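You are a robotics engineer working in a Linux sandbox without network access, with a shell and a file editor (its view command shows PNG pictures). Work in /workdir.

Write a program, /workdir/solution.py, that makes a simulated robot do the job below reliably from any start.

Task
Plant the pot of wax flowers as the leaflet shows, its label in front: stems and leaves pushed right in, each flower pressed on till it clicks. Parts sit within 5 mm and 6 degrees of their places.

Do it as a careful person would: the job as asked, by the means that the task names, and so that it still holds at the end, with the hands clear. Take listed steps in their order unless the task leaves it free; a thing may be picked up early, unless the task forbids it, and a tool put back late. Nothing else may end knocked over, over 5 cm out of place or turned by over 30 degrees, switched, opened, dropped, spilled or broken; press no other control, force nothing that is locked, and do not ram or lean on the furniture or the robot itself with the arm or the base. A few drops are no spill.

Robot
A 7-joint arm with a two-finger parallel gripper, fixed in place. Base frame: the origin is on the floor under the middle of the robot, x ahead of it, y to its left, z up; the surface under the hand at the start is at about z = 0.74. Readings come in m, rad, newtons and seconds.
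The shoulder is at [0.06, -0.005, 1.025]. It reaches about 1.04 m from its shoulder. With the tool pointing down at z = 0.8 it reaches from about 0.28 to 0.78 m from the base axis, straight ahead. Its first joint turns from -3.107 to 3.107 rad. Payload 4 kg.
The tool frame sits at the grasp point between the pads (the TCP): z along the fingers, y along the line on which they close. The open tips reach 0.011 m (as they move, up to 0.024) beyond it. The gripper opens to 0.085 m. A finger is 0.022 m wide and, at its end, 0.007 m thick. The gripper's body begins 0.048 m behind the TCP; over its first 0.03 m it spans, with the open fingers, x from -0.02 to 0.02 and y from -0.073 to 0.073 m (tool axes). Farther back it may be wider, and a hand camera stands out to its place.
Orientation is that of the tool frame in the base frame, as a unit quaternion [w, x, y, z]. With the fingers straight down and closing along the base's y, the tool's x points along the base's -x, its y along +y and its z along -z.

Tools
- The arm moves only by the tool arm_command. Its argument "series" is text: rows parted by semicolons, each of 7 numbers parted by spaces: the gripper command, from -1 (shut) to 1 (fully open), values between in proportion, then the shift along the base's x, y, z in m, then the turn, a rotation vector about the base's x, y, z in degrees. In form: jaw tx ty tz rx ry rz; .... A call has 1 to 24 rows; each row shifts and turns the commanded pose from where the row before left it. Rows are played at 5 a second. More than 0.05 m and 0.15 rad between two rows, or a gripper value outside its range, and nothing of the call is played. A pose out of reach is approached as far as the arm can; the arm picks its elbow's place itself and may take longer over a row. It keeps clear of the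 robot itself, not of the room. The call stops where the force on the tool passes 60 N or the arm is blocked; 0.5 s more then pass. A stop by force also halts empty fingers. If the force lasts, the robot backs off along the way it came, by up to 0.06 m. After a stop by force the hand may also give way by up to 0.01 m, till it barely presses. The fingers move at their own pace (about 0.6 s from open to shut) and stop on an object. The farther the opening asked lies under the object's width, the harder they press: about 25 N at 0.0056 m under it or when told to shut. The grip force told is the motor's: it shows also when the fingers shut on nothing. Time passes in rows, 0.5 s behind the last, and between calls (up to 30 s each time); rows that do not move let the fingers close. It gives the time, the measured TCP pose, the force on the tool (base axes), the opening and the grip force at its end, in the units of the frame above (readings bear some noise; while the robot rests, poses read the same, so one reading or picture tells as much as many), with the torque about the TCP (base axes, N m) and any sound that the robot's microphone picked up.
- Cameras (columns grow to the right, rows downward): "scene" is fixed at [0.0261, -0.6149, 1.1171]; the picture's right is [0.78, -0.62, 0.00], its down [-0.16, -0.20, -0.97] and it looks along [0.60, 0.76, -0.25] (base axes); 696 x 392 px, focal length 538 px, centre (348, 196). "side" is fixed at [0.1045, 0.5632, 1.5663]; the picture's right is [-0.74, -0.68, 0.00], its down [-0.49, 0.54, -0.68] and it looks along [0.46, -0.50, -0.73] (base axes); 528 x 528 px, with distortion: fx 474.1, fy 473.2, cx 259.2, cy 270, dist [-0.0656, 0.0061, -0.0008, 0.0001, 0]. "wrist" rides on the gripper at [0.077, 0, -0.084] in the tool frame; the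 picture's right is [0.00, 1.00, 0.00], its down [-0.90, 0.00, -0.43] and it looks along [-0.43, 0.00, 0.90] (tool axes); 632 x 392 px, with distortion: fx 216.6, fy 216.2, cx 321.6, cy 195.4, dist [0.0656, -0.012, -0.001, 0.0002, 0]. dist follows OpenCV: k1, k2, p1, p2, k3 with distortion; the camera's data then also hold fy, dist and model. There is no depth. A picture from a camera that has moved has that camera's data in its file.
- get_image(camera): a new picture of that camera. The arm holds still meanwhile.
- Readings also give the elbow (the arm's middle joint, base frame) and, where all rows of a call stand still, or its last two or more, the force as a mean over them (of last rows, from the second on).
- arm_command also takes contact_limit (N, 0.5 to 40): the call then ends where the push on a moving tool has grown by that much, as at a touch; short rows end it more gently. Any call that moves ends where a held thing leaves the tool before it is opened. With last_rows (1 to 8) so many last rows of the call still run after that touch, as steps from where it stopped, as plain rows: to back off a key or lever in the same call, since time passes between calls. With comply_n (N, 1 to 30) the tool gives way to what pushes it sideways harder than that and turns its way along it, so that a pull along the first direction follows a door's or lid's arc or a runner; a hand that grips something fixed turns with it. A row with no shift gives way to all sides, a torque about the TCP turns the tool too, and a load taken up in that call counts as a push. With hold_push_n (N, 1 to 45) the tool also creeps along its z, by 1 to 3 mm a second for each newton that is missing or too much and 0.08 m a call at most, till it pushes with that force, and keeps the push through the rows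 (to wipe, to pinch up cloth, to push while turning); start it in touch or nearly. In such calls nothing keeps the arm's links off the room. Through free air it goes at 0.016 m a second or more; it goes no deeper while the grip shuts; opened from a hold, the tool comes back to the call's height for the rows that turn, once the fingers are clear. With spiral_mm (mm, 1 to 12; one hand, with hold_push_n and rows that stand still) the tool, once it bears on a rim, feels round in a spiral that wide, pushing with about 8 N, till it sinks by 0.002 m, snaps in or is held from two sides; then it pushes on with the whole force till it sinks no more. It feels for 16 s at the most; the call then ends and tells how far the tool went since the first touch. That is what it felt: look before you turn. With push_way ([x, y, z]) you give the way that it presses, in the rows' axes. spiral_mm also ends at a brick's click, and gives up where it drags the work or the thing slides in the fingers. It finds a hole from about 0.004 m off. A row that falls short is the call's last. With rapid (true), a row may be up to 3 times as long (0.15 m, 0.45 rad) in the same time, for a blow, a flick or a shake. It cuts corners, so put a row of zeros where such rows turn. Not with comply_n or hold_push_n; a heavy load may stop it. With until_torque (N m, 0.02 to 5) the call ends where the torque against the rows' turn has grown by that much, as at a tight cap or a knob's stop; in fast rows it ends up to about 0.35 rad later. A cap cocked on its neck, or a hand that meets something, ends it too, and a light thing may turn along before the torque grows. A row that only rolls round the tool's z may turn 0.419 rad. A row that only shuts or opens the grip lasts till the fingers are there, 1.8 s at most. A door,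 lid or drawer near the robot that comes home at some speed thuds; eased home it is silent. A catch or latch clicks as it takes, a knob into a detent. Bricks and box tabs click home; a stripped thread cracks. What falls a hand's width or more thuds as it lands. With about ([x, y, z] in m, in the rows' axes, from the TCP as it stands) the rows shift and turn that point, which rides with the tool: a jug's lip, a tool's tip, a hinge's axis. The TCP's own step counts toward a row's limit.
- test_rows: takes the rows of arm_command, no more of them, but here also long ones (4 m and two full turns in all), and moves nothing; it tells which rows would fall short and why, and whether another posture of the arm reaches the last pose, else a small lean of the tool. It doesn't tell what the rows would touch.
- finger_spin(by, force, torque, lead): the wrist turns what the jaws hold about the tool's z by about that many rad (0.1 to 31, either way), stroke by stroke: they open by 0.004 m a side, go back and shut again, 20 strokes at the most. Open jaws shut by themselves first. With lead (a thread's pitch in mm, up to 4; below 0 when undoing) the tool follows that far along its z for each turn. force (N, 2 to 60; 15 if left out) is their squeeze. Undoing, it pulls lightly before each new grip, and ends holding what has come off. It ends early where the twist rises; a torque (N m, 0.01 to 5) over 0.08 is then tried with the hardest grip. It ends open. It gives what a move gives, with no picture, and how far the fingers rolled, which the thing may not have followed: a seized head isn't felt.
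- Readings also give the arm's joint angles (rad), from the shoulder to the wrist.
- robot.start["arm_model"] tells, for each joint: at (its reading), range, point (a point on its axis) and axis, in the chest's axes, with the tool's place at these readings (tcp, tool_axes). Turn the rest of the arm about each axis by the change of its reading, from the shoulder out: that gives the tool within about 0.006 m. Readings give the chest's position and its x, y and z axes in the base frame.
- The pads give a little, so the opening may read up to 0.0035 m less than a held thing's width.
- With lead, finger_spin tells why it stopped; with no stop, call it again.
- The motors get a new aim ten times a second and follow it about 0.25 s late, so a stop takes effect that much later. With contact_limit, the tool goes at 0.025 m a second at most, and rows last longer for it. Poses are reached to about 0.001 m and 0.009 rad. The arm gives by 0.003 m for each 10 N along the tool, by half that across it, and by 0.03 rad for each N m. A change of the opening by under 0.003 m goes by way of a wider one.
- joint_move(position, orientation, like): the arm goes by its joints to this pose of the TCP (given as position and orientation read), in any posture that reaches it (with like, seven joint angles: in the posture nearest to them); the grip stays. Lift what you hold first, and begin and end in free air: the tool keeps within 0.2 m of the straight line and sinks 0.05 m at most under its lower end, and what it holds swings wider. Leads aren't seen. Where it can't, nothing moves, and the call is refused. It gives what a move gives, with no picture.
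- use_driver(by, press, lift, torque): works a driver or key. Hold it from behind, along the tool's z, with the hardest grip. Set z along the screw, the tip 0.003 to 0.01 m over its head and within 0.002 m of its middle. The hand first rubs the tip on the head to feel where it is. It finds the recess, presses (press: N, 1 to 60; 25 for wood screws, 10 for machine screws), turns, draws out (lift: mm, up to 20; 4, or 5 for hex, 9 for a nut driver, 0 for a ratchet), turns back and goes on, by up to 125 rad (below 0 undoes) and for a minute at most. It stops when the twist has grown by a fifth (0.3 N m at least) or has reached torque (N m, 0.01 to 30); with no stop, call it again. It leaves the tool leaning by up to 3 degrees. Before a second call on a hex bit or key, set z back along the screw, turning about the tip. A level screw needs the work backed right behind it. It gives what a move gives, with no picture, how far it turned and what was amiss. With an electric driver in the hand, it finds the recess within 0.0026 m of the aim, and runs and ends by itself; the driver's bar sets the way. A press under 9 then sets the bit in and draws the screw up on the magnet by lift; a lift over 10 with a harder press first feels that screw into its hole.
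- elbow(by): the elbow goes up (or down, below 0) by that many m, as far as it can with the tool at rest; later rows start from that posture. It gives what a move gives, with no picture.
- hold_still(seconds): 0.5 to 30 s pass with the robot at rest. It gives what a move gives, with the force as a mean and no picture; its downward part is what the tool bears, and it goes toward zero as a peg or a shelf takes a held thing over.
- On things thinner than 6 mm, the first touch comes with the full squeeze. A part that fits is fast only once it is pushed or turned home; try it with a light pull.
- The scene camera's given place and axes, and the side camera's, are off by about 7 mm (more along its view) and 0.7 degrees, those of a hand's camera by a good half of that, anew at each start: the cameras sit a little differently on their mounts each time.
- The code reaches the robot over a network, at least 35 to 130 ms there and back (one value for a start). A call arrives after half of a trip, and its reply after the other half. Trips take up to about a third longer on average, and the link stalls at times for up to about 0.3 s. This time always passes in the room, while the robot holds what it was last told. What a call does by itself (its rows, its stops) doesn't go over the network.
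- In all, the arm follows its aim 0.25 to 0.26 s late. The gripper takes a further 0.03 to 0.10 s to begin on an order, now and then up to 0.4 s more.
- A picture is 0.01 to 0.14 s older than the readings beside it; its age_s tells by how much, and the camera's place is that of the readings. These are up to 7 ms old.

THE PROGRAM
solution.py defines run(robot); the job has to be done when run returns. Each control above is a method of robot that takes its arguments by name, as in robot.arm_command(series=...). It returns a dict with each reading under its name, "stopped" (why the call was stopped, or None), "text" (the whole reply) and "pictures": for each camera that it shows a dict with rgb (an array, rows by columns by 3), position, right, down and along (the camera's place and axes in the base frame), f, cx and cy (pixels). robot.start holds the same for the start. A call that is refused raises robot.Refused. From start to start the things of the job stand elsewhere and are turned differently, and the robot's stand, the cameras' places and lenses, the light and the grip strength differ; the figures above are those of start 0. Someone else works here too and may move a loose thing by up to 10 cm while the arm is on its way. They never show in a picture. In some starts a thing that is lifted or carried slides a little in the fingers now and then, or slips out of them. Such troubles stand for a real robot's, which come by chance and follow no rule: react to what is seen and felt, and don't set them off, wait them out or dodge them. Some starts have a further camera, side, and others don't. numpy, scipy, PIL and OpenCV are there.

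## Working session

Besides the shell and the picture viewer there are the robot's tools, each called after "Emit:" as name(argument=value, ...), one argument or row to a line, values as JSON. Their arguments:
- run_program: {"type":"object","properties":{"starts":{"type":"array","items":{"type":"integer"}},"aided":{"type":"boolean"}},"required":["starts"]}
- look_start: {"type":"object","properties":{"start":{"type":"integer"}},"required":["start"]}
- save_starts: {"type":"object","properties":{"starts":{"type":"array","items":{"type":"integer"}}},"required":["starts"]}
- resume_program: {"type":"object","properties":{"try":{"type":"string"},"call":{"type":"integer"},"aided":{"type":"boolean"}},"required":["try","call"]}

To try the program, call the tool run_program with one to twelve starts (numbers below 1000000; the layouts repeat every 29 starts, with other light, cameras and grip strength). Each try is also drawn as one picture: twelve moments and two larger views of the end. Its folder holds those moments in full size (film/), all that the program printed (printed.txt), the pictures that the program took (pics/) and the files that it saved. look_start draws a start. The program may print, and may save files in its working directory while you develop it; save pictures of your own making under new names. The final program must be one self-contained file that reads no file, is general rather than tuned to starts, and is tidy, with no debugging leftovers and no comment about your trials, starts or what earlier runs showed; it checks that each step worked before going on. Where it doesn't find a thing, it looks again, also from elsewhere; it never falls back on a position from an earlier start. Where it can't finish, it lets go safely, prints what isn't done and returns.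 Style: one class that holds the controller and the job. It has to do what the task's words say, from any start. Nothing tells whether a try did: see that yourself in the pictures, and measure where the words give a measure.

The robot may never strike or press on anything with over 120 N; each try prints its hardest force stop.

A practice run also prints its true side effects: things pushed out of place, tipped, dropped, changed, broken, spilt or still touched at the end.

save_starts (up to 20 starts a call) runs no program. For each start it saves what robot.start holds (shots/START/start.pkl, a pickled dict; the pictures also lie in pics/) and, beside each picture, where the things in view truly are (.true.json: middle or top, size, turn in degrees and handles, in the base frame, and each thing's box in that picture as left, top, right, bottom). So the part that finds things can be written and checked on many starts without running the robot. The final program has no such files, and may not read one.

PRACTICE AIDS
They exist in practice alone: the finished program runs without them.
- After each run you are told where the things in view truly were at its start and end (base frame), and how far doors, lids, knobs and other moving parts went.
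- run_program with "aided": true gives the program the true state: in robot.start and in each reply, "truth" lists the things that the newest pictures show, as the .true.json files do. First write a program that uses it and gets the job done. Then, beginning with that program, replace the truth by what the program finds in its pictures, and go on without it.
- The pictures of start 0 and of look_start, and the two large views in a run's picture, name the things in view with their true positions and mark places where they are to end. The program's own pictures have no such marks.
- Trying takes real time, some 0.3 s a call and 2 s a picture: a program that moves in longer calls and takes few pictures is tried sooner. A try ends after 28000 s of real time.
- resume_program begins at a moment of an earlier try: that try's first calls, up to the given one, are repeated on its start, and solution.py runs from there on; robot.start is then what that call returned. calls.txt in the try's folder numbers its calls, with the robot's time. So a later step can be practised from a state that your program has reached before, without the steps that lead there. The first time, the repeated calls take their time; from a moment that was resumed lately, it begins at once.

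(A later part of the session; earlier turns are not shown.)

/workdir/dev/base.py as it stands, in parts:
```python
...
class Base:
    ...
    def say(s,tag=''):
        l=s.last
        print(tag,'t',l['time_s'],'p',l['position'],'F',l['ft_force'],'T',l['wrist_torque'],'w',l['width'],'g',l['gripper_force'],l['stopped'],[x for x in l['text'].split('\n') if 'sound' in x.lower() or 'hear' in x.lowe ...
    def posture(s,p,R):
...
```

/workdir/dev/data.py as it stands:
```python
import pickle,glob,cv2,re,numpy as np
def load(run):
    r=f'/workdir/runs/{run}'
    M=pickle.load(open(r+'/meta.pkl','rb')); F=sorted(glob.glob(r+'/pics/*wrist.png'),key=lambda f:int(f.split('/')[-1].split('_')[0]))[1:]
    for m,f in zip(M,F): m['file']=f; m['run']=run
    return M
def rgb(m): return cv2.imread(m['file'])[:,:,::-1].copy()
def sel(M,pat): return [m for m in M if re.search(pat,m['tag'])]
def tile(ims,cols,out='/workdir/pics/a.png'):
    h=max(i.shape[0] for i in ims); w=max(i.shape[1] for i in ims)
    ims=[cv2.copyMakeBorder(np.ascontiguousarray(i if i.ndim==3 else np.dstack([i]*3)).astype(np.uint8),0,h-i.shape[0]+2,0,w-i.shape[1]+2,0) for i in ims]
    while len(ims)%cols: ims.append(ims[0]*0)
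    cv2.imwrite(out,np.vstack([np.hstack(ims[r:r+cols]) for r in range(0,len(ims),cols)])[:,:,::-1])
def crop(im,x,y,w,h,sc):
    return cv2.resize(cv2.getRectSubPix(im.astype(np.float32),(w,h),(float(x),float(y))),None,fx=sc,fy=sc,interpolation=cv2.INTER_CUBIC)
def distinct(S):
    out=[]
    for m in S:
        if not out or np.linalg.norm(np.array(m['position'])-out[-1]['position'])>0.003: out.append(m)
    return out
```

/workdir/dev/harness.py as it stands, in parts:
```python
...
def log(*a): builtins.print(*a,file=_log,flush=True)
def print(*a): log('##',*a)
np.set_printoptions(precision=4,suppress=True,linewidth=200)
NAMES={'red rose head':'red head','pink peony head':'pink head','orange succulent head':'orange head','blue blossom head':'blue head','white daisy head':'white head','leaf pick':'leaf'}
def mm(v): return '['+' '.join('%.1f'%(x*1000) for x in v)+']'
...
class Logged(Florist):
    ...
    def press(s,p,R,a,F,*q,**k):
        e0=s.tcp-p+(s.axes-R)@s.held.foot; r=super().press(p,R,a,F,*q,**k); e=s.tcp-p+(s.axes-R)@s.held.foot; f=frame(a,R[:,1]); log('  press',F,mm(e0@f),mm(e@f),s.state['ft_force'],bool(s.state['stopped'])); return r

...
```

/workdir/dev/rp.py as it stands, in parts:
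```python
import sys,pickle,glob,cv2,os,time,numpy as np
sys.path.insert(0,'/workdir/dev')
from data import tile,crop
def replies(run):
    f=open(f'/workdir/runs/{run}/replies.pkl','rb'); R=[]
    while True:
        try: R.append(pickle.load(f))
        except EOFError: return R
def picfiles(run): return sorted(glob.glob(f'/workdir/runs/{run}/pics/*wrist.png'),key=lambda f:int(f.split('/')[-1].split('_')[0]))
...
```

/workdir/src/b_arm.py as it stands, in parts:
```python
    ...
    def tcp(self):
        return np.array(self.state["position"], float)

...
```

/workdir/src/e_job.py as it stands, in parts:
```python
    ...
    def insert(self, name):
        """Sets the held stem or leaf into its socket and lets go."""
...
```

```bash
cd /workdir && for s in 8; do echo "=== $s"; awk '/^leaf/{f=1} f' runs/033_start$s/log.txt | cut -c1-130 | sed -n '25,125p'; done; echo; echo === 14;  awk '/^leaf/{f=1} f' runs/033_start14/log.txt | cut -c1-130 | head -50
```

```text
=== 8
    tracked [-0.3 -0.3 0.1] tilt 90/90 yaw -1 0.97 moved 1.2 t960 c619 p185
    tracked [-0.9 -0.0 0.2] tilt 90/90 yaw -0 0.97 moved 0.7 t961 c621 p186
    tracked [-0.5 -0.2 0.1] tilt 90/90 yaw -0 0.97 moved 1.6 t964 c624 p187
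  set down [0.544 0.365 0.745] [-0.8 -0.6 -0. ] t967 c627 p188
  press 2 [0.6 0.1 20.1] [-0.0 -0.0 2.3] [-0.7, 0.2, -0.2] True
  inspected leaf True [-0.3 -0.5 0.0] tilt 90/90 yaw -0 0.99 3 t997 c640 p191
leaf t997 c640 p191 lean 45 at 0.058 skew 0 room 26.4 cost 0.2
    tracked [-0.7 0.3 -0.7] tilt 90/90 yaw -0 0.95 moved 0.6 t1006 c645 p192
    tracked [-0.8 0.1 -0.8] tilt 90/90 yaw -0 0.90 moved 0.3 t1007 c647 p193
    tracked [-0.6 0.4 -0.6] tilt 90/90 yaw -0 0.96 moved 0.5 t1010 c650 p194
    hold 0.93 slide 0 swing 0 [-0.2 -0.8 -0.2]
    hold 0.90 slide 0 swing 1 [ 0.3  0.3 -0.3]
    inhand [-0.7 -0.2 -0.7] tilt 90/90 yaw -1 w 0.0059 
    pot [-1.4 -1.3 -0.8] 0.2 0.67 t1024 c659 p197
    inhand [-0.6 -0.0 -0.0] tilt 25/24 w 0.0059 
  fit right room 10.7 cost 2.4
    pot [-1.0 0.3 -0.8] 0.1 0.75 t1028 c663 p198
    inhand [-0.3 -0.8 1.0] tilt 25/24 w 0.0059 
    pot [-1.3 1.1 -0.8] 0.1 0.69 t1029 c665 p199
    inhand [-1.0 -0.5 0.7] tilt 25/24 w 0.0059 
  press 3 [0.5 -0.0 21.3] [0.2 -0.1 13.2] [0.0, -0.5, 0.1] True
  press 5 [0.2 -0.1 13.2] [0.4 -0.8 0.0] [1.5, -2.3, -0.5] False
    pot [-0.3 1.1 -0.8] 0.1 0.03 t1033 c669 p200
## Setback: the pot is not where it was.
   t1033 c669 p200
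  refused joint_move it found no way there; nothing moved
    pot score [0.11 0.1 ]
  refused joint_move it found no way there; nothing moved
  pot fit [351.1 76.3 0.2] 13.0 [0.04 0.31] [6.8 2.1 -9.1 -2.0 4.3 1.4] t1080 c692 p203
## Setback: the pot could not be measured.
   t1080 c692 p203
  refused joint_move it found no way there; nothing moved
    pot score [0.18 0.06]
  pot fit [-0.4 -0.0 -0.3] -67.1 [0.56 0.83 0.71 0.68] [7.0 2.1 -9.4 -2.0 4.4 1.4] t1118 c713 p208
  set down [ 0.594 -0.267  0.745] [-0.89  0.45  0.  ] t1118 c713 p208
  press 2 [-0.8 -0.3 20.4] [0.3 0.6 0.3] [-0.9, 0.6, 0.0] True
  inspected leaf True [-0.3 -0.2 0.0] tilt 90/90 yaw 0 0.97 3 t1163 c732 p211
leaf t1163 c732 p211 lean 50 at 0.058 skew 0 room 29.5 cost 0.1
    tracked [-0.5 0.7 -0.5] tilt 90/90 yaw 1 0.95 moved 0.7 t1172 c737 p212
    tracked [-0.5 0.8 -0.4] tilt 90/90 yaw 1 0.96 moved 0.1 t1173 c739 p213
    tracked [-0.2 0.6 -0.2] tilt 90/90 yaw 1 0.93 moved 0.4 t1176 c742 p214
    hold 0.93 slide 0 swing -2 [-0.4  1.2 -0.3]
    hold 0.85 slide 0 swing 0 [ 0.  0. -0.]
    inhand [-0.2 0.7 -0.7] tilt 90/90 yaw 0 w 0.0061 
    pot [-1.5 -1.6 -0.3] -67.2 0.43 t1189 c751 p217
    hold 0.85 slide 0 swing 0 [ 0.1 -0.5 -0.1]
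    inhand [-0.4 0.0 -0.2] tilt 25/25 w 0.0061 
  fit right room 17.4 cost 1.3
    pot [-2.7 -1.6 -0.3] -67.2 0.65 t1196 c756 p218
    inhand !![-0.1 0.2 0.8] tilt 25/36 w 0.0061 TRUE DRIFT [-0.4 0.7 -1.2] 11
    pot [-3.8 -2.6 -0.3] -67.2 0.65 t1197 c758 p219
    inhand !![0.0 0.5 0.7] tilt 25/36 w 0.0061 TRUE DRIFT [-0.5 0.5 -1.1] 11
  press 3 [0.1 -0.7 21.9] [0.7 -0.2 5.4] [0.4, -0.7, 0.4] True
  press 5 [0.7 -0.2 5.4] [0.3 -0.1 5.5] [0.2, -0.3, 1.0] True
    pot [-3.1 -2.4 -0.3] -67.1 0.67 t1203 c763 p220
    inhand !![-0.9 1.1 0.8] tilt 25/36 w 0.0061 TRUE DRIFT [0.4 -0.1 -1.2] 11
    pot [-4.1 -3.1 -0.3] -67.1 0.64 t1204 c765 p221
    inhand !![-0.3 0.5 -0.1] tilt 25/36 w 0.0061 TRUE DRIFT [-0.2 0.5 -0.3] 11
  press 3 [0.0 0.4 21.1] [0.4 0.1 5.5] [0.0, -0.3, 0.3] True
  press 5 [0.4 0.1 5.5] [0.5 0.1 5.5] [0.0, -0.3, 0.8] True
    pot [-4.5 -3.4 -0.3] -67.1 0.61 t1209 c770 p222
    inhand !![-0.7 -0.2 0.4] tilt 25/36 w 0.0061 TRUE DRIFT [0.2 1.2 -0.8] 11
    pot [-4.4 -3.1 -0.3] -67.1 0.67 t1210 c772 p223
    inhand !![-0.1 0.7 0.5] tilt 25/36 w 0.0061 TRUE DRIFT [-0.4 0.2 -0.9] 11
  press 3 [-0.6 0.5 21.2] [0.8 0.2 4.6] [-0.3, -0.2, 1.7] True
  press 5 [0.8 0.2 4.6] [0.4 0.0 4.9] [0.8, -0.2, 0.6] True
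    pot [-4.5 -2.9 -0.3] -67.1 0.61 t1215 c777 p224
    inhand !![-1.0 0.1 0.4] tilt 25/36 w 0.0061 TRUE DRIFT [0.5 0.9 -0.8] 11
    pot [-4.5 -3.0 -0.3] -67.1 0.68 t1216 c779 p225
    inhand !![-0.6 -0.0 0.3] tilt 26/37 w 0.0061 TRUE DRIFT [0.1 1.0 -0.7] 11
  press 3 [-0.5 0.1 21.6] [-0.6 0.4 6.9] [-0.4, 0.5, 1.5] True
  press 5 [-0.6 0.4 6.9] [-1.8 0.2 6.8] [-0.3, -0.5, 1.8] True
    pot [-4.7 -3.1 -0.3] -67.1 0.62 t1221 c784 p226
    inhand !![-0.6 0.2 0.4] tilt 25/37 w 0.0061 TRUE DRIFT [0.1 0.8 -0.8] 12
    pot [-4.9 -3.2 -0.3] -67.2 0.63 t1222 c786 p227
    inhand !![-0.9 -0.2 0.4] tilt 25/37 w 0.0061 TRUE DRIFT [0.4 1.1 -0.8] 11
  press 3 [-0.7 0.1 21.4] [1.3 -0.1 2.8] [-0.2, -0.2, 0.7] True
    pot [-4.8 -3.2 -0.3] -67.2 0.02 t1226 c790 p228
## Setback: the pot is not where it was.
   t1226 c790 p228
    pot score [0.13 0.1 ]
  refused joint_move it found no way there; nothing moved
  pot fit [350.9 74.7 0.2] -77.3 [0.03 0.24] [7.0 2.0 -9.4 -1.9 4.5 1.4] t1263 c808 p231
## Setback: the pot could not be measured.
   t1263 c808 p231
  refused joint_move it found no way there; nothing moved
    pot score [0.19 0.07]
  pot fit [-0.3 0.4 -0.0] 10.8 [0.82 0.84 0.7  0.93] [6.9 2.1 -9.5 -2.0 4.4 1.4] t1300 c829 p236
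  set down [ 0.594 -0.267  0.745] [-0.89  0.45  0.  ] t1300 c829 p236
  press 2 [0.4 0.4 20.5] [-0.7 -0.5 14.8] [0.2, 0.5, -0.1] True
  press 4 [-0.7 -0.5 14.8] [1.1 0.4 0.2] [-0.2, -0.5, 1.1] True
  inspected leaf True [-0.2 -0.3 0.0] tilt 90/90 yaw 0 0.98 3 t1344 c848 p239
leaf t1344 c848 p239 lean 45 at 0.058 skew 0 room 26.4 cost 0.3
    tracked [-0.1 0.6 -0.1] tilt 90/90 yaw 0 0.95 moved 0.3 t1353 c853 p240
    tracked [-0.1 0.6 -0.1] tilt 90/90 yaw 0 0.96 moved 0.1 t1354 c855 p241
    tracked [-0.2 0.5 -0.2] tilt 90/90 yaw 0 0.96 moved 0.2 t1358 c859 p242
    hold 0.94 slide 0 swing -1 [-0.1  0.7 -0.1]
    hold 0.91 slide 0 swing 0 [ 0.  0. -0.]
    inhand [-0.4 0.2 -0.9] tilt 90/90 yaw -0 w 0.0059 
    pot [-1.5 -2.8 -0.0] 10.8 0.59 t1371 c868 p245
    inhand [-0.1 0.5 -0.7] tilt 25/26 w 0.0059 

=== 14
leaf t674 c456 p141 lean 40 at 0.058 skew 0 room 9.6 cost 1.1
    tracked [-0.8 -1.0 -1.0] tilt 90/90 yaw 1 0.96 moved 0.8 t692 c464 p142
    tracked [-0.7 -0.5 -0.9] tilt 90/90 yaw 1 0.96 moved 0.5 t693 c466 p143
    tracked [-0.8 -0.8 -0.9] tilt 90/90 yaw 0 0.96 moved 0.3 t695 c469 p144
    hold 0.87 slide 0 swing 1 [-0.1 -0.6 -0.1]
    hold 0.82 slide 0 swing 0 [-0.3  0.2  0.2]
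    inhand [-0.3 -0.1 -1.6] tilt 90/90 yaw 0 w 0.0063 
    pot [-0.8 0.8 -0.3] -1.7 0.73 t719 c482 p147
    inhand [-0.9 -0.5 -0.8] tilt 25/25 w 0.0063 
  fit left room 14.3 cost 1.9
    pot [-1.0 0.7 -0.3] -1.5 0.80 t730 c489 p148
    inhand [-0.1 -0.8 -1.3] tilt 25/25 w 0.0063 
    pot [-1.4 -1.0 -0.3] -1.5 0.71 t730 c491 p149
    inhand [-0.8 -0.8 -0.7] tilt 25/25 w 0.0063 
  press 3 [-0.2 0.2 21.8] [0.6 0.1 16.8] [-1.0, 0.0, 0.4] True
  press 5 [0.6 0.1 16.8] [-0.7 0.1 13.4] [-0.5, -0.2, -0.2] True
    pot [-1.2 -0.4 -0.3] -1.4 0.78 t735 c496 p150
    inhand [-0.5 -0.8 -0.9] tilt 25/23 w 0.0063 
    pot [-1.1 -0.8 -0.3] -1.3 0.67 t736 c498 p151
    inhand [-0.9 -0.3 -0.9] tilt 25/23 w 0.0063 
  press 3 [-0.1 -0.3 21.8] [0.1 -0.0 0.6] [0.4, 0.6, -0.1] False
    pot [-0.9 -0.9 -0.3] -1.3 0.47 t738 c501 p152
   t755 c510 p152 ['heard: thud, thud']
    blade leaf 0.34 top off [3.3 -0.1 0.1] err !![-178.3 44.1 18.9] tilt 27/90 yaw -20 t772 c521 p155
  blade error -69.4 proud 0.2 ('true yaw -70', '[88.1 162.8 -18.7]')
    pot [-0.9 -0.2 -0.3] -1.3 0.78 t776 c524 p156
    blade leaf 0.30 top off [3.0 -1.0 0.2] err !![-177.8 43.9 19.2] tilt 27/90 yaw -22 t799 c541 p159
  blade error -69.6 proud 0.2 ('true yaw -70', '[88.0 162.1 -19.0]')
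    pot [-0.9 -0.1 -0.3] -1.3 0.83 t803 c544 p160
    blade leaf 0.32 top off [3.2 -0.4 -0.5] err !![-177.7 44.1 18.5] tilt 27/90 yaw -21 t826 c561 p163
  blade error -69.6 proud -0.5 ('true yaw -70', '[88.0 162.1 -19.0]')
    pot [-0.8 0.4 -0.3] -1.3 0.82 t830 c564 p164
    blade leaf 0.32 top off [2.8 -0.3 -0.1] err !![-177.4 44.1 19.2] tilt 27/90 yaw -21 t853 c581 p167
  blade error -69.5 proud -0.0 ('true yaw -70', '[87.9 161.6 -19.2]')
    pot [-0.8 0.5 -0.3] -1.3 0.83 t857 c584 p168
    blade leaf 0.33 top off [2.8 -0.1 -0.4] err !![-177.3 44.2 18.9] tilt 27/90 yaw -20 t880 c601 p171
  blade error -70.2 proud -0.4 ('true yaw -70', '[87.9 161.6 -19.3]')
    pot [-0.8 0.4 -0.3] -1.3 0.86 t884 c604 p172
    blade leaf 0.33 top off [2.8 -0.1 -0.3] err !![-177.4 44.1 18.9] tilt 27/90 yaw -20 t907 c621 p175
  blade error -70.3 proud -0.3 ('true yaw -70', '[87.9 161.7 -19.2]')
    pot [-0.6 -0.0 -0.3] -1.3 0.89 t911 c624 p176
    blade leaf 0.32 top off [3.1 0.2 -1.1] err !![-177.6 44.0 18.0] tilt 27/90 yaw -20 t934 c641 p179
  blade error -70.4 proud -1.0 ('true yaw -70', '[87.7 162.0 -19.1]')
    pot [-0.7 0.2 -0.3] -1.3 0.82 t938 c644 p180
    blade leaf 0.34 top off [2.5 -0.5 -0.3] err !![-177.7 43.8 18.9] tilt 26/90 yaw -21 t961 c661 p183
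  blade error -69.7 proud -0.2 ('true yaw -70', '[87.8 161.8 -19.2]')
    pot [-0.6 -0.0 -0.3] -1.3 0.85 t965 c664 p184
    blade leaf 0.34 top off [2.8 0.0 -0.0] err !![-177.7 43.9 19.1] tilt 27/90 yaw -20 t988 c681 p187
  blade error -69.1 proud 0.0 ('true yaw -70', '[87.7 162.0 -19.1]')
    pot [-0.8 0.1 -0.3] -1.3 0.84 t992 c684 p188
```

```bash
cd /workdir && for s in 7 9; do echo "=== $s"; awk '/^leaf/{f=1} f' runs/033_start$s/log.txt | cut -c1-130 | grep -v -E 'tracked|hold' | head -90; done
```

```text
=== 7
leaf t770 c507 p156 lean 45 at 0.058 skew 0 room 9.6 cost 1.1
    inhand [-0.6 -0.4 -1.8] tilt 90/90 yaw 0 w 0.0062 
    pot [-1.0 0.1 -0.4] -1.0 0.76 t804 c530 p162
    inhand [-0.9 0.0 -0.8] tilt 25/22 w 0.0062 
  fit left room 12.6 cost 2.2
    pot [-1.0 -0.5 -0.4] -1.0 0.77 t809 c534 p163
    inhand [-1.0 -0.0 -0.6] tilt 25/23 w 0.0062 
    pot [-0.3 -2.1 -0.4] -0.9 0.68 t810 c536 p164
    inhand [-0.6 -0.4 -0.1] tilt 25/22 w 0.0062 
  press 3 [0.7 0.3 21.0] [-0.4 -0.2 1.2] [0.2, -0.4, -0.4] False
    pot [-0.3 -2.1 -0.4] -0.9 0.00 t815 c541 p165
## Setback: the pot is not where it was.
   t815 c541 p165
    pot score [0.11 0.03]
  pot fit [-0.6 -0.4 -0.4] 0.7 [0.84 0.8  0.87 0.94] [-0.1 -2.5 -2.8 -1.3 -0.9 -3.3] t846 c558 p170
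  set down [ 0.668 -0.086  0.745] [-0.99  0.14  0.  ] t846 c558 p170
  press 2 [-1.4 0.7 20.7] [0.6 -0.3 0.0] [-0.7, 0.9, 0.4] True
  inspected leaf True [-0.4 -0.8 0.0] tilt 90/90 yaw -0 0.98 3 t893 c577 p173
leaf t893 c577 p173 lean 40 at 0.058 skew 0 room 23.2 cost 0.3
  !! stop t912 c592 p177 stopped in row 5: the held thing left the tool; the commanded pose is now the measured one
## Setback: the leaf is not in the hand.
   t912 c593 p177
    pot score [0.34 0.05]
    leaflet 0.83
 found 2 True t951 c622 p189 12 views
    leaf True [0.687 0.541 0.745] [0.6 -1.0 0.0] tilt 90/90 yaw 0
    leaf True [ 0.67  -0.088  0.745] [0.2 -1.5 0.0] tilt 90/90 yaw -0
  pot fit [-0.6 -0.5 -0.5] 0.9 [0.77 0.78 0.76 0.93] [-0.0 -2.8 -2.7 -1.9 -1.2 -3.6] t976 c635 p193
leaf t976 c635 p193 lean 40 at 0.058 skew 0 room 23.2 cost 0.3
    inhand [-0.5 0.8 -1.1] tilt 89/90 yaw -1 w 0.0059 
    pot [-0.8 0.7 -0.5] 0.8 0.79 t1009 c657 p199
    inhand [0.3 0.8 -0.8] tilt 25/25 w 0.0059 
  fit left room 12.8 cost 1.8
    pot [-0.5 -0.1 -0.5] 0.7 0.85 t1014 c661 p200
    inhand [0.2 0.8 -1.2] tilt 25/25 w 0.0059 
    pot [-0.4 -0.3 -0.5] 0.7 0.77 t1015 c663 p201
    inhand [0.4 0.6 -1.1] tilt 25/24 w 0.0059 
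  press 3 [1.3 -0.1 21.6] [0.0 -0.3 -0.6] [1.0, 0.8, -0.8] False
    pot [-0.4 -0.4 -0.5] 0.7 0.77 t1019 c668 p202
    blade leaf 0.96 top off [3.2 -1.2 1.8] err [-0.7 0.3 0.5] tilt 27/26 t1049 c684 p205
  blade error -32.3 proud 1.8 ('true yaw 36', '[0.4 2.4 1.3]')
    pot [-1.0 0.1 -0.5] 0.8 0.75 t1054 c688 p206
    blade leaf 0.97 top off [1.6 -0.8 0.9] err [-0.1 0.9 0.3] tilt 26/26 t1077 c705 p209
  blade error 0.6 proud 0.9 ('true yaw 0', '[1.0 1.0 0.6]')
leaf t1077 c705 p209 lean 40 at 0.058 skew 0 room 23.2 cost 0.0
   t1101 c721 p213 ['heard: thud']
## Setback: the leaf is not in the hand.
   t1101 c721 p213
  !! stop t1102 c722 p213 stopped in row 1: the held thing left the tool; the commanded pose is now the measured one
    pot score [0.32 0.01]
    leaflet 0.81
 found 1 True t1142 c751 p225 12 views
    leaf True [0.696 0.535 0.745] [0.3 -0.2 0.0] tilt 90/90 yaw -0
  pot fit [-0.5 -0.5 -0.6] 1.3 [0.73 0.8  0.74 0.94] [0.1 -2.9 -2.6 -2.4 -1.4 -3.7] t1166 c764 p229
leaf t1166 c764 p229 lean 40 at 0.058 skew 0 room 23.2 cost 0.0
    inhand [-1.1 1.9 -0.4] tilt 92/90 yaw 0 w 0.0061 
    pot [-0.8 -1.3 -0.6] 1.3 0.68 t1202 c789 p235
    inhand [-1.5 1.1 0.1] tilt 25/28 w 0.0061 
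  fit right room 13.3 cost 2.1
    pot [-0.8 -0.4 -0.6] 1.2 0.71 t1207 c793 p236
    inhand [-1.7 1.7 0.5] tilt 25/28 w 0.0061 
    pot [-1.2 -0.6 -0.6] 1.2 0.75 t1208 c795 p237
    inhand [-2.1 1.2 0.1] tilt 25/28 w 0.0061 
  press 3 [1.3 0.8 21.3] [-0.3 0.7 2.5] [-0.3, 0.1, 0.0] True
    pot [-1.0 -0.5 -0.6] 1.2 0.07 t1212 c800 p238
## Setback: the pot is not where it was.
   t1212 c800 p238
    pot score [0.09 0.03]
    pot score [0.33 0.26]
## Setback: the pot could not be measured.
   t1225 c808 p240
    pot score [0.11 0.02]
  pot fit [-0.7 -0.4 -0.4] -1.1 [0.89 0.85 0.85 0.95] [0.1 -2.8 -2.9 -2.5 -1.3 -3.7] t1248 c821 p245
  set down [ 0.668 -0.068  0.745] [-0.99  0.11  0.  ] t1248 c821 p245
  press 2 [-0.3 -1.5 21.0] [0.7 0.4 2.8] [0.5, -0.4, -0.3] True
  inspected leaf True [-0.2 -0.6 0.0] tilt 90/90 yaw -0 0.99 3 t1297 c843 p248
leaf t1297 c843 p248 lean 40 at 0.058 skew 0 room 23.2 cost 0.4
    inhand [-0.1 1.5 -0.7] tilt 89/90 yaw -0 w 0.0058 
    pot [-0.7 -1.7 -0.4] -1.1 0.73 t1330 c867 p254
    inhand [-0.4 0.9 -0.7] tilt 25/25 w 0.0058 
  fit right room 13.7 cost 1.8
    pot [-0.6 -1.3 -0.4] -1.0 0.75 t1335 c871 p255
    inhand [-0.9 1.1 -0.4] tilt 25/27 w 0.0058 
    pot [-0.8 -0.7 -0.4] -1.0 0.80 t1336 c873 p256
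    inhand [-0.4 1.4 -0.4] tilt 25/27 w 0.0058 
  press 3 [0.2 -0.1 21.4] [1.4 1.6 -0.2] [2.2, -0.6, 1.7] False
    pot [-0.9 -0.6 -0.4] -1.0 0.76 t1340 c877 p257
    blade leaf 0.95 top off [6.2 -4.4 16.3] err [0.5 -1.5 1.9] tilt 28/28 t1378 c898 p260
  blade error -77.5 proud 16.6 ('true yaw 79', '[-0.4 -2.6 14.6]')
    pot [-0.1 -0.4 -0.4] -1.0 0.67 t1388 c902 p261
=== 9
leaf t71 c41 p18 lean -120 at 0.058 skew 0 room 12.8 cost 0.7
  set down [ 0.54  -0.126  0.745] [-0.9  -0.43 -0.  ] t87 c54 p22
  press 2 [0.0 0.6 20.9] [-0.9 1.1 0.2] [0.0, 0.5, -0.2] True
move pot -107 [0.0 -0.0 -0.0] t98 c60 p22
    pot [-0.2 -0.2 0.1] -0.3 0.86 t111 c65 p23
    pot [-0.3 -0.3 0.1] -0.3 0.88 t112 c67 p24
  pot fit [0.1 -0.2 0.1] -0.3 [0.84 0.77 0.87 0.84] [-4.0 3.7 -1.3 0.8 -0.5 -1.7] t142 c79 p28
    label [0.29]
long stem t146 c81 p29 lean 0 at 0.143 skew 0 room 30.0 cost 0.0
    inhand [-0.8 -0.1 0.3] tilt 1/1 w 0.0122 
    pot [0.4 -0.4 0.1] -0.3 0.87 t162 c97 p35
    inhand [-0.0 -0.3 0.1] tilt 1/1 w 0.0122 
  fit centre room 60.0 cost 0.0
    pot [0.2 -0.6 0.1] -0.4 0.87 t164 c99 p36
    inhand [-0.1 0.4 0.6] tilt 0/0 w 0.0122 
    pot [0.3 -0.4 0.1] -0.4 0.85 t166 c101 p37
    inhand [-0.0 -0.8 0.7] tilt 1/0 w 0.0122 
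  press 3 [0.7 -0.3 36.4] [0.9 1.0 -0.1] [-0.3, 0.2, 0.7] True
  press 8 [0.9 1.0 -0.1] [1.4 -1.1 -0.3] [-1.0, 0.8, 0.4] True
    verify long stem 0.92 top off [0.0 2.9 -0.1] err [0.6 0.7 -0.1] tilt 1/1 t175 c109 p38
medium stem t175 c109 p38 lean 20 at 0.108 skew 0 room 21.0 cost 0.0
    inhand [-0.0 -0.5 0.1] tilt 1/0 w 0.0129 
    pot [-0.0 -0.6 0.1] -0.3 0.83 t192 c125 p44
    inhand [-0.2 -0.5 -0.2] tilt 14/15 w 0.0129 
  fit back left room 13.1 cost 0.8
    pot [-0.0 -0.5 0.1] -0.2 0.81 t196 c129 p45
    inhand [-0.6 -0.7 -0.5] tilt 14/15 w 0.0129 
    pot [-0.3 -0.1 0.1] -0.2 0.80 t197 c131 p46
    inhand [0.1 -0.1 0.3] tilt 14/15 w 0.0129 
  press 3 [0.6 -0.1 36.6] [-0.2 0.2 0.1] [0.2, -0.2, 0.4] True
  press 8 [-0.2 0.2 0.1] [1.3 0.4 -0.0] [1.3, 1.5, -0.1] True
    verify medium stem 0.88 top off [2.3 -0.1 0.8] err [-1.6 -0.1 0.8] tilt 15/16 t205 c137 p47
medium stem t205 c137 p47 lean 40 at 0.108 skew 0 room 36.9 cost 0.0
    inhand [-0.3 -0.4 1.0] tilt 1/1 w 0.0128 
    pot [-1.1 -1.4 0.1] -0.2 0.74 t225 c153 p53
    inhand [-0.5 0.2 0.3] tilt 14/14 w 0.0128 
  fit back right room 17.0 cost 0.1
    pot [-0.6 -1.3 0.1] -0.3 0.76 t230 c157 p54
    inhand [0.3 -0.5 0.7] tilt 14/14 w 0.0128 
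    pot [-0.3 -1.0 0.1] -0.4 0.80 t231 c159 p55
    inhand [0.3 -0.7 0.2] tilt 14/13 w 0.0128 
  press 3 [-0.2 -1.0 36.1] [0.7 0.6 0.1] [-0.2, -1.1, -0.3] True
  press 8 [0.7 0.6 0.1] [0.8 0.4 0.1] [-0.4, -0.7, 1.4] True
    verify medium stem 0.95 top off [3.4 1.1 -0.5] err [-0.0 -0.3 -0.2] tilt 16/16 t240 c167 p56
short stem t240 c167 p56 lean 0 at 0.073 skew 0 room 30.7 cost 0.0
    inhand [-0.4 0.3 -0.3] tilt 3/1 w 0.0129 
    pot [0.4 -0.1 0.1] -0.4 0.76 t259 c186 p62
    inhand [0.4 0.4 0.4] tilt 15/16 w 0.0129 
  fit front left room 20.2 cost 0.0
    pot [0.4 -0.0 0.1] -0.4 0.72 t263 c190 p63
    inhand [-0.1 -0.1 -0.2] tilt 14/15 w 0.0129 
    pot [-0.2 0.0 0.1] -0.3 0.75 t264 c192 p64
    inhand [0.4 -0.1 -0.6] tilt 13/15 w 0.0129 
  press 3 [-0.6 -0.2 36.4] [0.2 -1.2 28.4] [-0.1, 0.2, 0.3] True
  press 5 [0.2 -1.2 28.4] [-0.7 0.5 0.4] [0.6, 0.4, 0.6] True
  press 8 [-0.7 0.5 0.4] [-1.1 0.4 0.4] [0.6, 0.0, -0.7] True
    verify short stem 0.84 top off [1.5 -0.4 0.8] err [-1.3 0.2 0.9] tilt 15/16 t274 c200 p65
short stem t274 c200 p65 lean 0 at 0.073 skew 0 room 37.4 cost 0.0
    inhand [-0.7 -0.3 0.1] tilt 2/0 w 0.0131 
    pot [-0.1 -0.6 0.1] -0.3 0.80 t291 c216 p71
    inhand [-1.1 0.0 1.1] tilt 14/13 w 0.0131 
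  fit front right room 17.7 cost 0.1
    pot [0.4 -0.7 0.1] -0.4 0.87 t295 c220 p72
    inhand [-0.2 -1.0 0.6] tilt 13/12 w 0.0131 
    pot [0.3 -0.1 0.1] -0.4 0.83 t296 c222 p73
    inhand [-0.9 -0.4 0.0] tilt 15/13 w 0.0131 
  press 3 [0.5 0.4 36.6] [-0.0 0.3 27.7] [-0.9, -0.6, -0.9] True
  press 5 [-0.0 0.3 27.7] [0.1 -0.1 -0.2] [0.0, -0.4, 0.0] True
  press 8 [0.1 -0.1 -0.2] [0.5 -0.2 -0.2] [-0.3, -1.2, 0.4] True
    verify short stem 0.82 top off [1.3 0.8 -0.6] err [-0.8 0.3 -0.3] tilt 15/15 t305 c229 p74
  inspected blue head True [1.5 1.1 0.0] tilt 0/0 0.93 3 t332 c243 p77
    verify short stem 0.86 top off [2.1 0.5 -0.4] err [-0.4 0.1 -0.1] tilt 16/15 t352 c252 p79
blue head t352 c252 p79 lean 0 at 0.018 skew 0 room 51.0 cost 0.0
    drift 0.0 0.99
    inhand [-0.8 -1.3 0.2] tilt 0/1 w 0.0437 
    pot [0.1 -0.3 0.1] -0.4 0.78 t369 c268 p85
    drift 0.1 0.86
    inhand [-0.7 -1.2 -0.5] tilt 14/14 w 0.0437 
  fit front right room 22.1 cost 0.0
    pot [-0.0 -0.4 0.1] -0.4 0.82 t371 c271 p86
    drift 0.1 0.85
    inhand [-1.5 -1.4 -0.6] tilt 14/14 w 0.0437 
    stem top short stem 0.92 top off [1.7 0.0 0.2] err [-0.1 -0.2 -0.2] tilt 15/15 t371 c271 p86
   t374 c273 p86 ['heard: snap']
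  press 4 [0.2 -0.4 10.9] [1.0 -1.0 0.3] [0.7, -0.6, 1.6] True
    verify blue head 0.94 top off [1.7 0.1 -0.5] err [-2.9 0.2 -0.4] tilt 15/16 t377 c277 p87
  inspected pink head True [1.0 -0.7 0.0] tilt 0/0 0.94 2 t394 c283 p89
    verify short stem 0.89 top off [2.2 0.3 -0.0] err [-1.4 0.4 -0.0] tilt 16/16 t418 c291 p91
pink head t418 c291 p91 lean 40 at 0.019 skew 0 room 27.6 cost 0.0
    drift 0.0 0.96
```

```bash
cd /workdir && cat /tmp/rp1.txt /tmp/rp2.txt; sed -n '495,522p' runs/033_start14/calls.txt | cut -c1-220; cat > /tmp/t1.py <<'E'
import sys; sys.path.insert(0,'/workdir/dev')
from rp import *
ims=[]
for run,ns in (('033_start14',(149,150,151,152,153,154)),('033_start18',(159,160)),('033_start7',(165,))):
    F=picfiles(run)
    for n in ns:
        im=cv2.imread(F[n]); cv2.putText(im,f'{run} {n}',(5,20),0,0.6,(0,255,255),2); ims.append(im)
cv2.imwrite('pics/a.png',np.vstack([np.hstack(ims[i:i+3]) for i in range(0,9,3)]))
E
python /tmp/t1.py
```

```text
495 735.0 s arm_command
496 735.0 s get_image
497 735.8 s arm_command
498 735.9 s get_image
499 736.7 s arm_command
500 738.4 s arm_command
501 738.5 s get_image
502 739.5 s arm_command
503 740.6 s arm_command
504 742.1 s arm_command
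505 743.6 s arm_command
506 745.3 s joint_move
507 747.4 s joint_move
508 749.5 s joint_move
509 752.3 s joint_move
510 755.1 s joint_move
511 757.9 s joint_move
512 760.7 s joint_move
513 763.5 s joint_move
514 764.8 s joint_move
515 764.8 s get_image
516 767.2 s joint_move
517 768.4 s joint_move
518 768.5 s get_image
519 769.7 s joint_move
520 771.8 s joint_move
521 771.9 s get_image
522 773.5 s arm_command
```

View /workdir/pics/a.png

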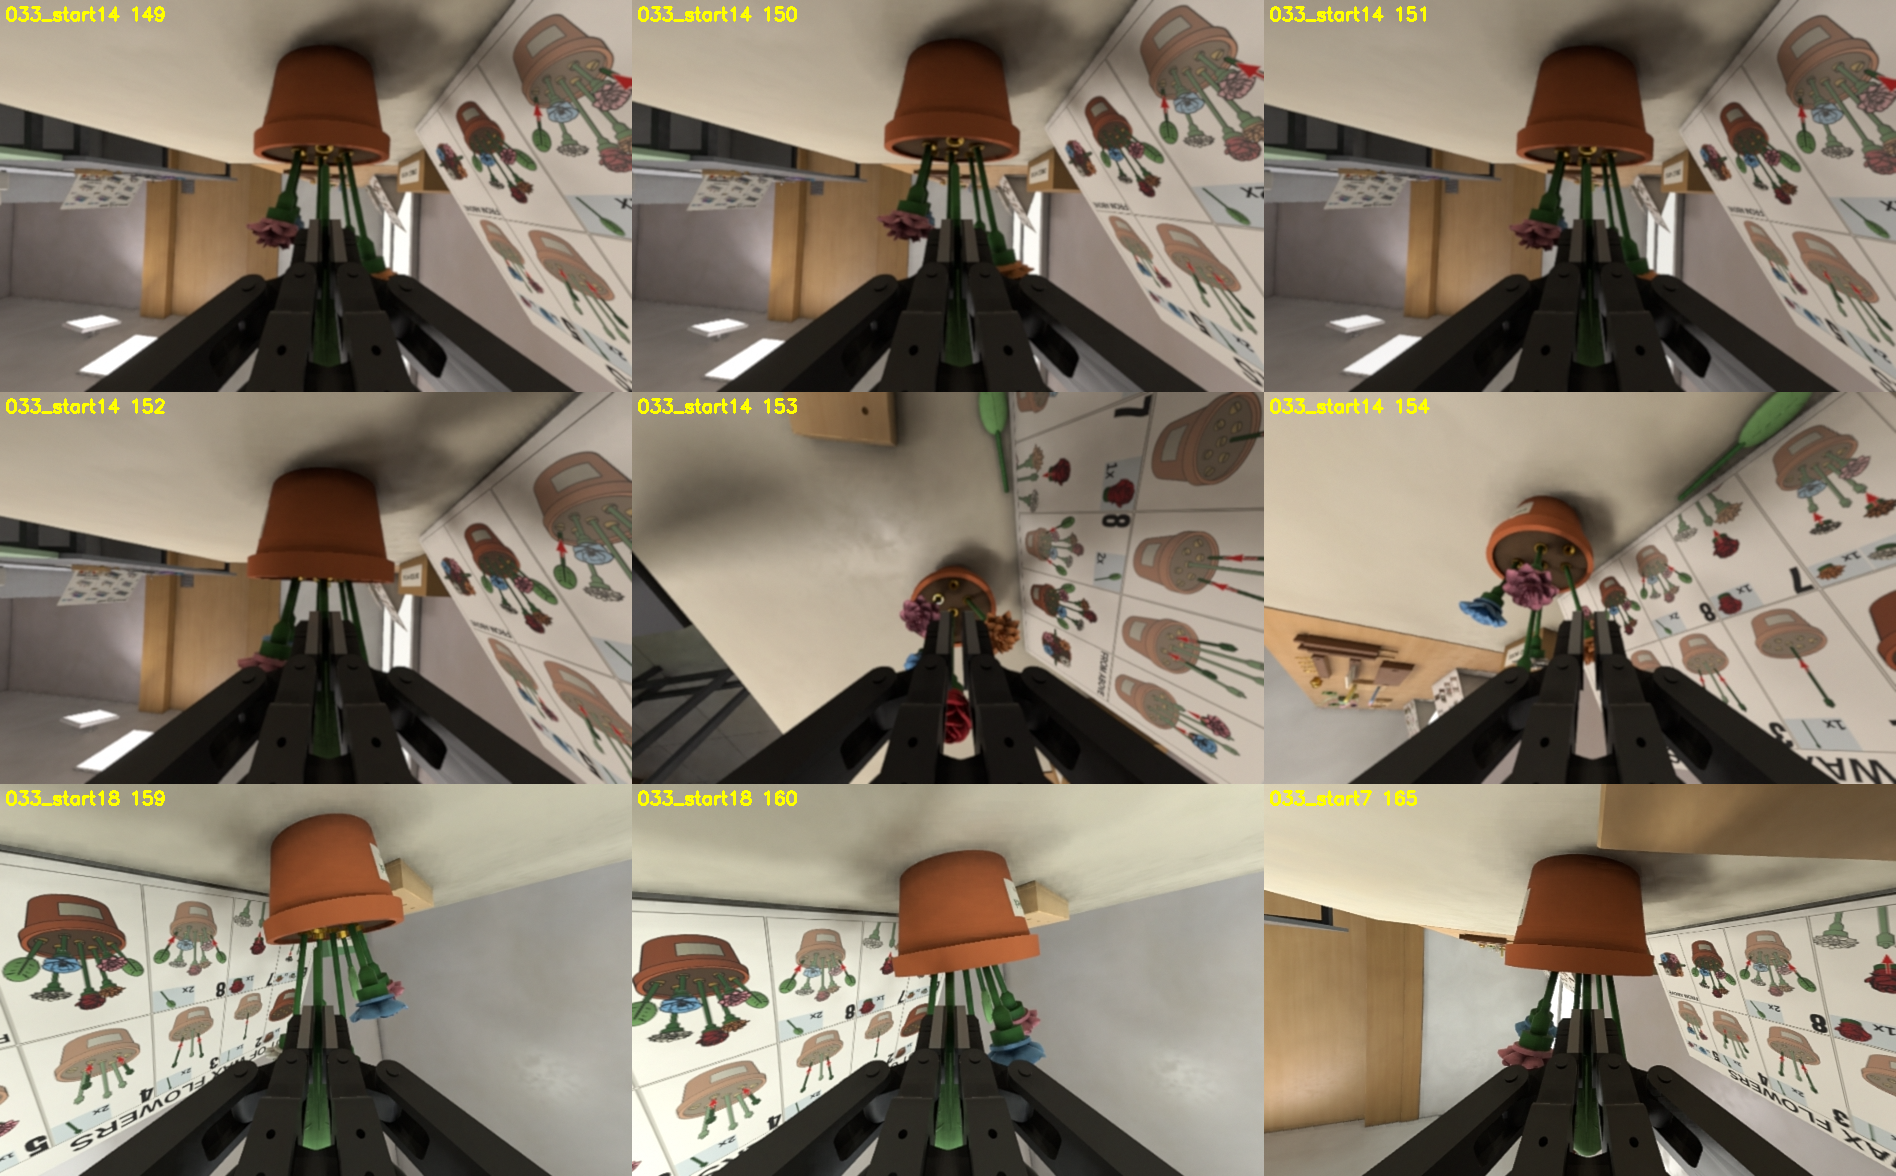

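```bash
cd /workdir && cat > /tmp/t1.py <<'E'
import sys; sys.path.insert(0,'/workdir/dev')
from rp import *
np.set_printoptions(precision=4,suppress=True,linewidth=200)
R=replies('033_start14')
for i in range(489,513):
    n,k,o=R[i]
    if isinstance(o,str): print(i,n,o); continue
    T=[t for t in (o.get('truth') or []) if 'leaf pick' in t['name']]
    print(i,n,o['time_s'],o['position'],o.get('width'),o.get('gripper_force'),o.get('ft_force'),(o.get('stopped') or '')[:30],[(np.round(t['centre'],4).tolist(),t['tilt'],t['yaw']) for t in T if n=='get_image'])
E
python /tmp/t1.py; cat /tmp/rp1.txt /tmp/rp2.txt
```

```text
Traceback (most recent call last):
  File "/tmp/t1.py", line 9, in <module>
    print(i,n,o['time_s'],o['position'],o.get('width'),o.get('gripper_force'),o.get('ft_force'),(o.get('stopped') or '')[:30],[(np.round(t['centre'],4).tolist(),t['tilt'],t['yaw']) for t in T if n=='get_image'])
              ~^^^^^^^^^^
KeyError: 'time_s'
```

```bash
cd /workdir && sed -i "s/o\['time_s'\],o\['position'\]/o.get('time_s'),o.get('position')/" /tmp/t1.py && python /tmp/t1.py; cat /tmp/rp1.txt /tmp/rp2.txt; ls runs/033_start14/film
```

```text
489 get_image None None None None None  [([0.718, 0.273, 0.745], 90, -2.0), ([0.646, -0.052, 0.905], 25, -9.0)]
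490 arm_command 730.5 [0.645, -0.0436, 0.8789] 0.0063 32.8 [-0.7, 0.1, 0.1]  []
491 get_image None None None None None  [([0.718, 0.273, 0.745], 90, -2.0), ([0.642, -0.064, 0.879], 25, -9.0)]
492 arm_command 731.3 [0.6446, -0.0486, 0.87] 0.0063 32.8 [-0.1, 1.2, 0.1]  []
493 arm_command 732.6 [0.6441, -0.0514, 0.8658] 0.0063 32.6 [-1.0, 0.0, 0.4] stopped in row 4: the force on []
494 arm_command 733.8 [0.644, -0.0516, 0.8622] 0.0063 33.2 [-0.5, -0.2, -0.2] stopped in row 3: the force on []
495 arm_command 735.0 [0.6459, -0.0433, 0.8849] 0.0063 32.9 [0.5, 0.1, 0.4]  []
496 get_image None None None None None  [([0.718, 0.273, 0.745], 90, -2.0), ([0.643, -0.064, 0.885], 23, -9.0)]
497 arm_command 735.8 [0.6455, -0.0446, 0.8781] 0.0063 32.9 [0.6, 0.1, -0.2]  []
498 get_image None None None None None  [([0.718, 0.273, 0.745], 90, -2.0), ([0.642, -0.065, 0.878], 23, -9.0)]
499 arm_command 736.7 [0.6443, -0.0483, 0.87] 0.0063 32.8 [0.3, 0.2, 0.0]  []
500 arm_command 738.4 [0.6426, -0.0573, 0.851] 0.0063 33.2 [0.4, 0.6, -0.1]  []
501 get_image None None None None None  [([0.718, 0.273, 0.745], 90, -2.0), ([0.639, -0.078, 0.851], 23, -9.0)]
502 arm_command 739.5 [0.6426, -0.0573, 0.851] 0.0141 0.1 [0.7, 0.1, 0.0]  []
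503 arm_command 740.6 [0.6493, -0.0207, 0.8673] 0.0141 0.1 [0.1, 0.4, -0.2]  []
504 arm_command 742.1 [0.6546, 0.004, 0.9225] 0.0141 0.2 [0.1, 0.6, 0.1]  []
505 arm_command 743.6 [0.6546, 0.0039, 0.9224] 0.0056 0.0 [0.4, 0.0, 0.5]  []
506 joint_move 745.3 [0.6551, 0.0043, 0.9821] 0.0056 0.2 [-0.1, -0.2, 0.3]  []
507 joint_move 747.4 [0.5461, -0.0437, 1.1685] 0.0056 0.0 [-0.2, -0.6, -0.8]  []
508 joint_move 749.5 [0.3717, -0.1192, 1.2663] 0.0056 0.0 [-0.1, 0.6, -0.3]  []
509 joint_move 752.3 [0.635, -0.1239, 1.3559] 0.0047 0.5 [0.2, 0.0, -0.7]  []
510 joint_move 755.1 [0.8079, -0.0052, 1.4355] 0.0055 0.1 [-1.2, 0.3, 0.7]  []
511 joint_move 757.9 [0.8651, 0.1215, 1.3539] 0.0055 0.0 [-0.7, 0.0, 0.1]  []
512 joint_move 760.7 [0.8069, 0.1041, 1.1598] 0.0055 0.1 [-0.3, -0.3, 0.9]  []
00_0s.png
01_55s.png
02_107s.png
03_143s.png
04_199s.png
05_276s.png
06_387s.png
07_535s.png
08_738s.png
09_866s.png
10_1012s.png
11_1142s.png
```

```bash
cd /workdir && sleep 100; cat /tmp/rp1.txt /tmp/rp2.txt; python - <<'E'
import glob,re,numpy as np,collections
D=collections.defaultdict(list)
for f in sorted(glob.glob('/workdir/runs/0[23]*/log.txt')):
    run=f.split('/')[-2]
    if run<'026': continue
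    for l in open(f):
        m=re.match(r'\s+(verify|stem top|blade) (\w+ ?\w*) (\d\.\d\d) top off \[(.*?)\] err (!!)?',l)
        if m: D[(m[1],m[2].split()[-1],bool(m[5]))].append((float(m[3]),run))
        m=re.match(r'\s+pot \[(.*?)\] (\S+) (\d\.\d\d)',l)
        if m: D[('pot',np.linalg.norm([float(x) for x in m[1].split()])>8 or abs(float(m[2]))>5)].append((float(m[3]),run))
        m=re.match(r'\s+tracked (!!)?.* (\d\.\d\d) moved',l)
        if m: D[('tracked',bool(m[1]))].append((float(m[2]),run))
for k,v in sorted(D.items(),key=str):
    v.sort(); print(k,len(v),[x[0] for x in v[:14]],'...',[x[0] for x in v[-4:]])
E
```

```text
ended 033_start18 ValueError('zero-size array to reduction operation minimum which has no identity
033_start18 168 58
033_start10 230 51
033_start9 205 46
('blade', 'leaf', False) 75 [0.75, 0.75, 0.8, 0.82, 0.84, 0.85, 0.85, 0.86, 0.86, 0.88, 0.88, 0.89, 0.89, 0.9] ... [0.97, 0.98, 0.98, 0.98]
('blade', 'leaf', True) 21 [0.29, 0.3, 0.3, 0.32, 0.32, 0.32, 0.32, 0.32, 0.33, 0.33, 0.33, 0.33, 0.34, 0.34] ... [0.53, 0.54, 0.56, 0.76]
('pot', False) 876 [0.0, 0.03, 0.03, 0.04, 0.07, 0.43, 0.47, 0.47, 0.55, 0.57, 0.59, 0.6, 0.6, 0.61] ... [0.96, 0.96, 0.96, 0.97]
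('pot', True) 129 [0.02, 0.43, 0.59, 0.59, 0.6, 0.61, 0.61, 0.62, 0.62, 0.62, 0.63, 0.63, 0.63, 0.63] ... [0.73, 0.73, 0.73, 0.73]
('stem top', 'stem', False) 122 [0.71, 0.77, 0.78, 0.79, 0.81, 0.81, 0.81, 0.83, 0.83, 0.83, 0.84, 0.84, 0.85, 0.85] ... [0.96, 0.96, 0.96, 0.96]
('tracked', False) 943 [0.64, 0.67, 0.69, 0.7, 0.7, 0.71, 0.71, 0.74, 0.74, 0.75, 0.75, 0.75, 0.75, 0.75] ... [0.98, 0.98, 0.98, 0.98]
('tracked', True) 4 [0.0, 0.0, 0.0, 0.0] ... [0.0, 0.0, 0.0, 0.0]
('verify', 'head', False) 184 [0.53, 0.54, 0.55, 0.6, 0.6, 0.65, 0.66, 0.66, 0.66, 0.66, 0.67, 0.67, 0.68, 0.68] ... [0.96, 0.97, 0.97, 0.97]
('verify', 'head', True) 1 [0.52] ... [0.52]
('verify', 'stem', False) 218 [0.62, 0.69, 0.7, 0.72, 0.72, 0.73, 0.74, 0.74, 0.76, 0.76, 0.77, 0.77, 0.77, 0.78] ... [0.95, 0.95, 0.95, 0.95]
```

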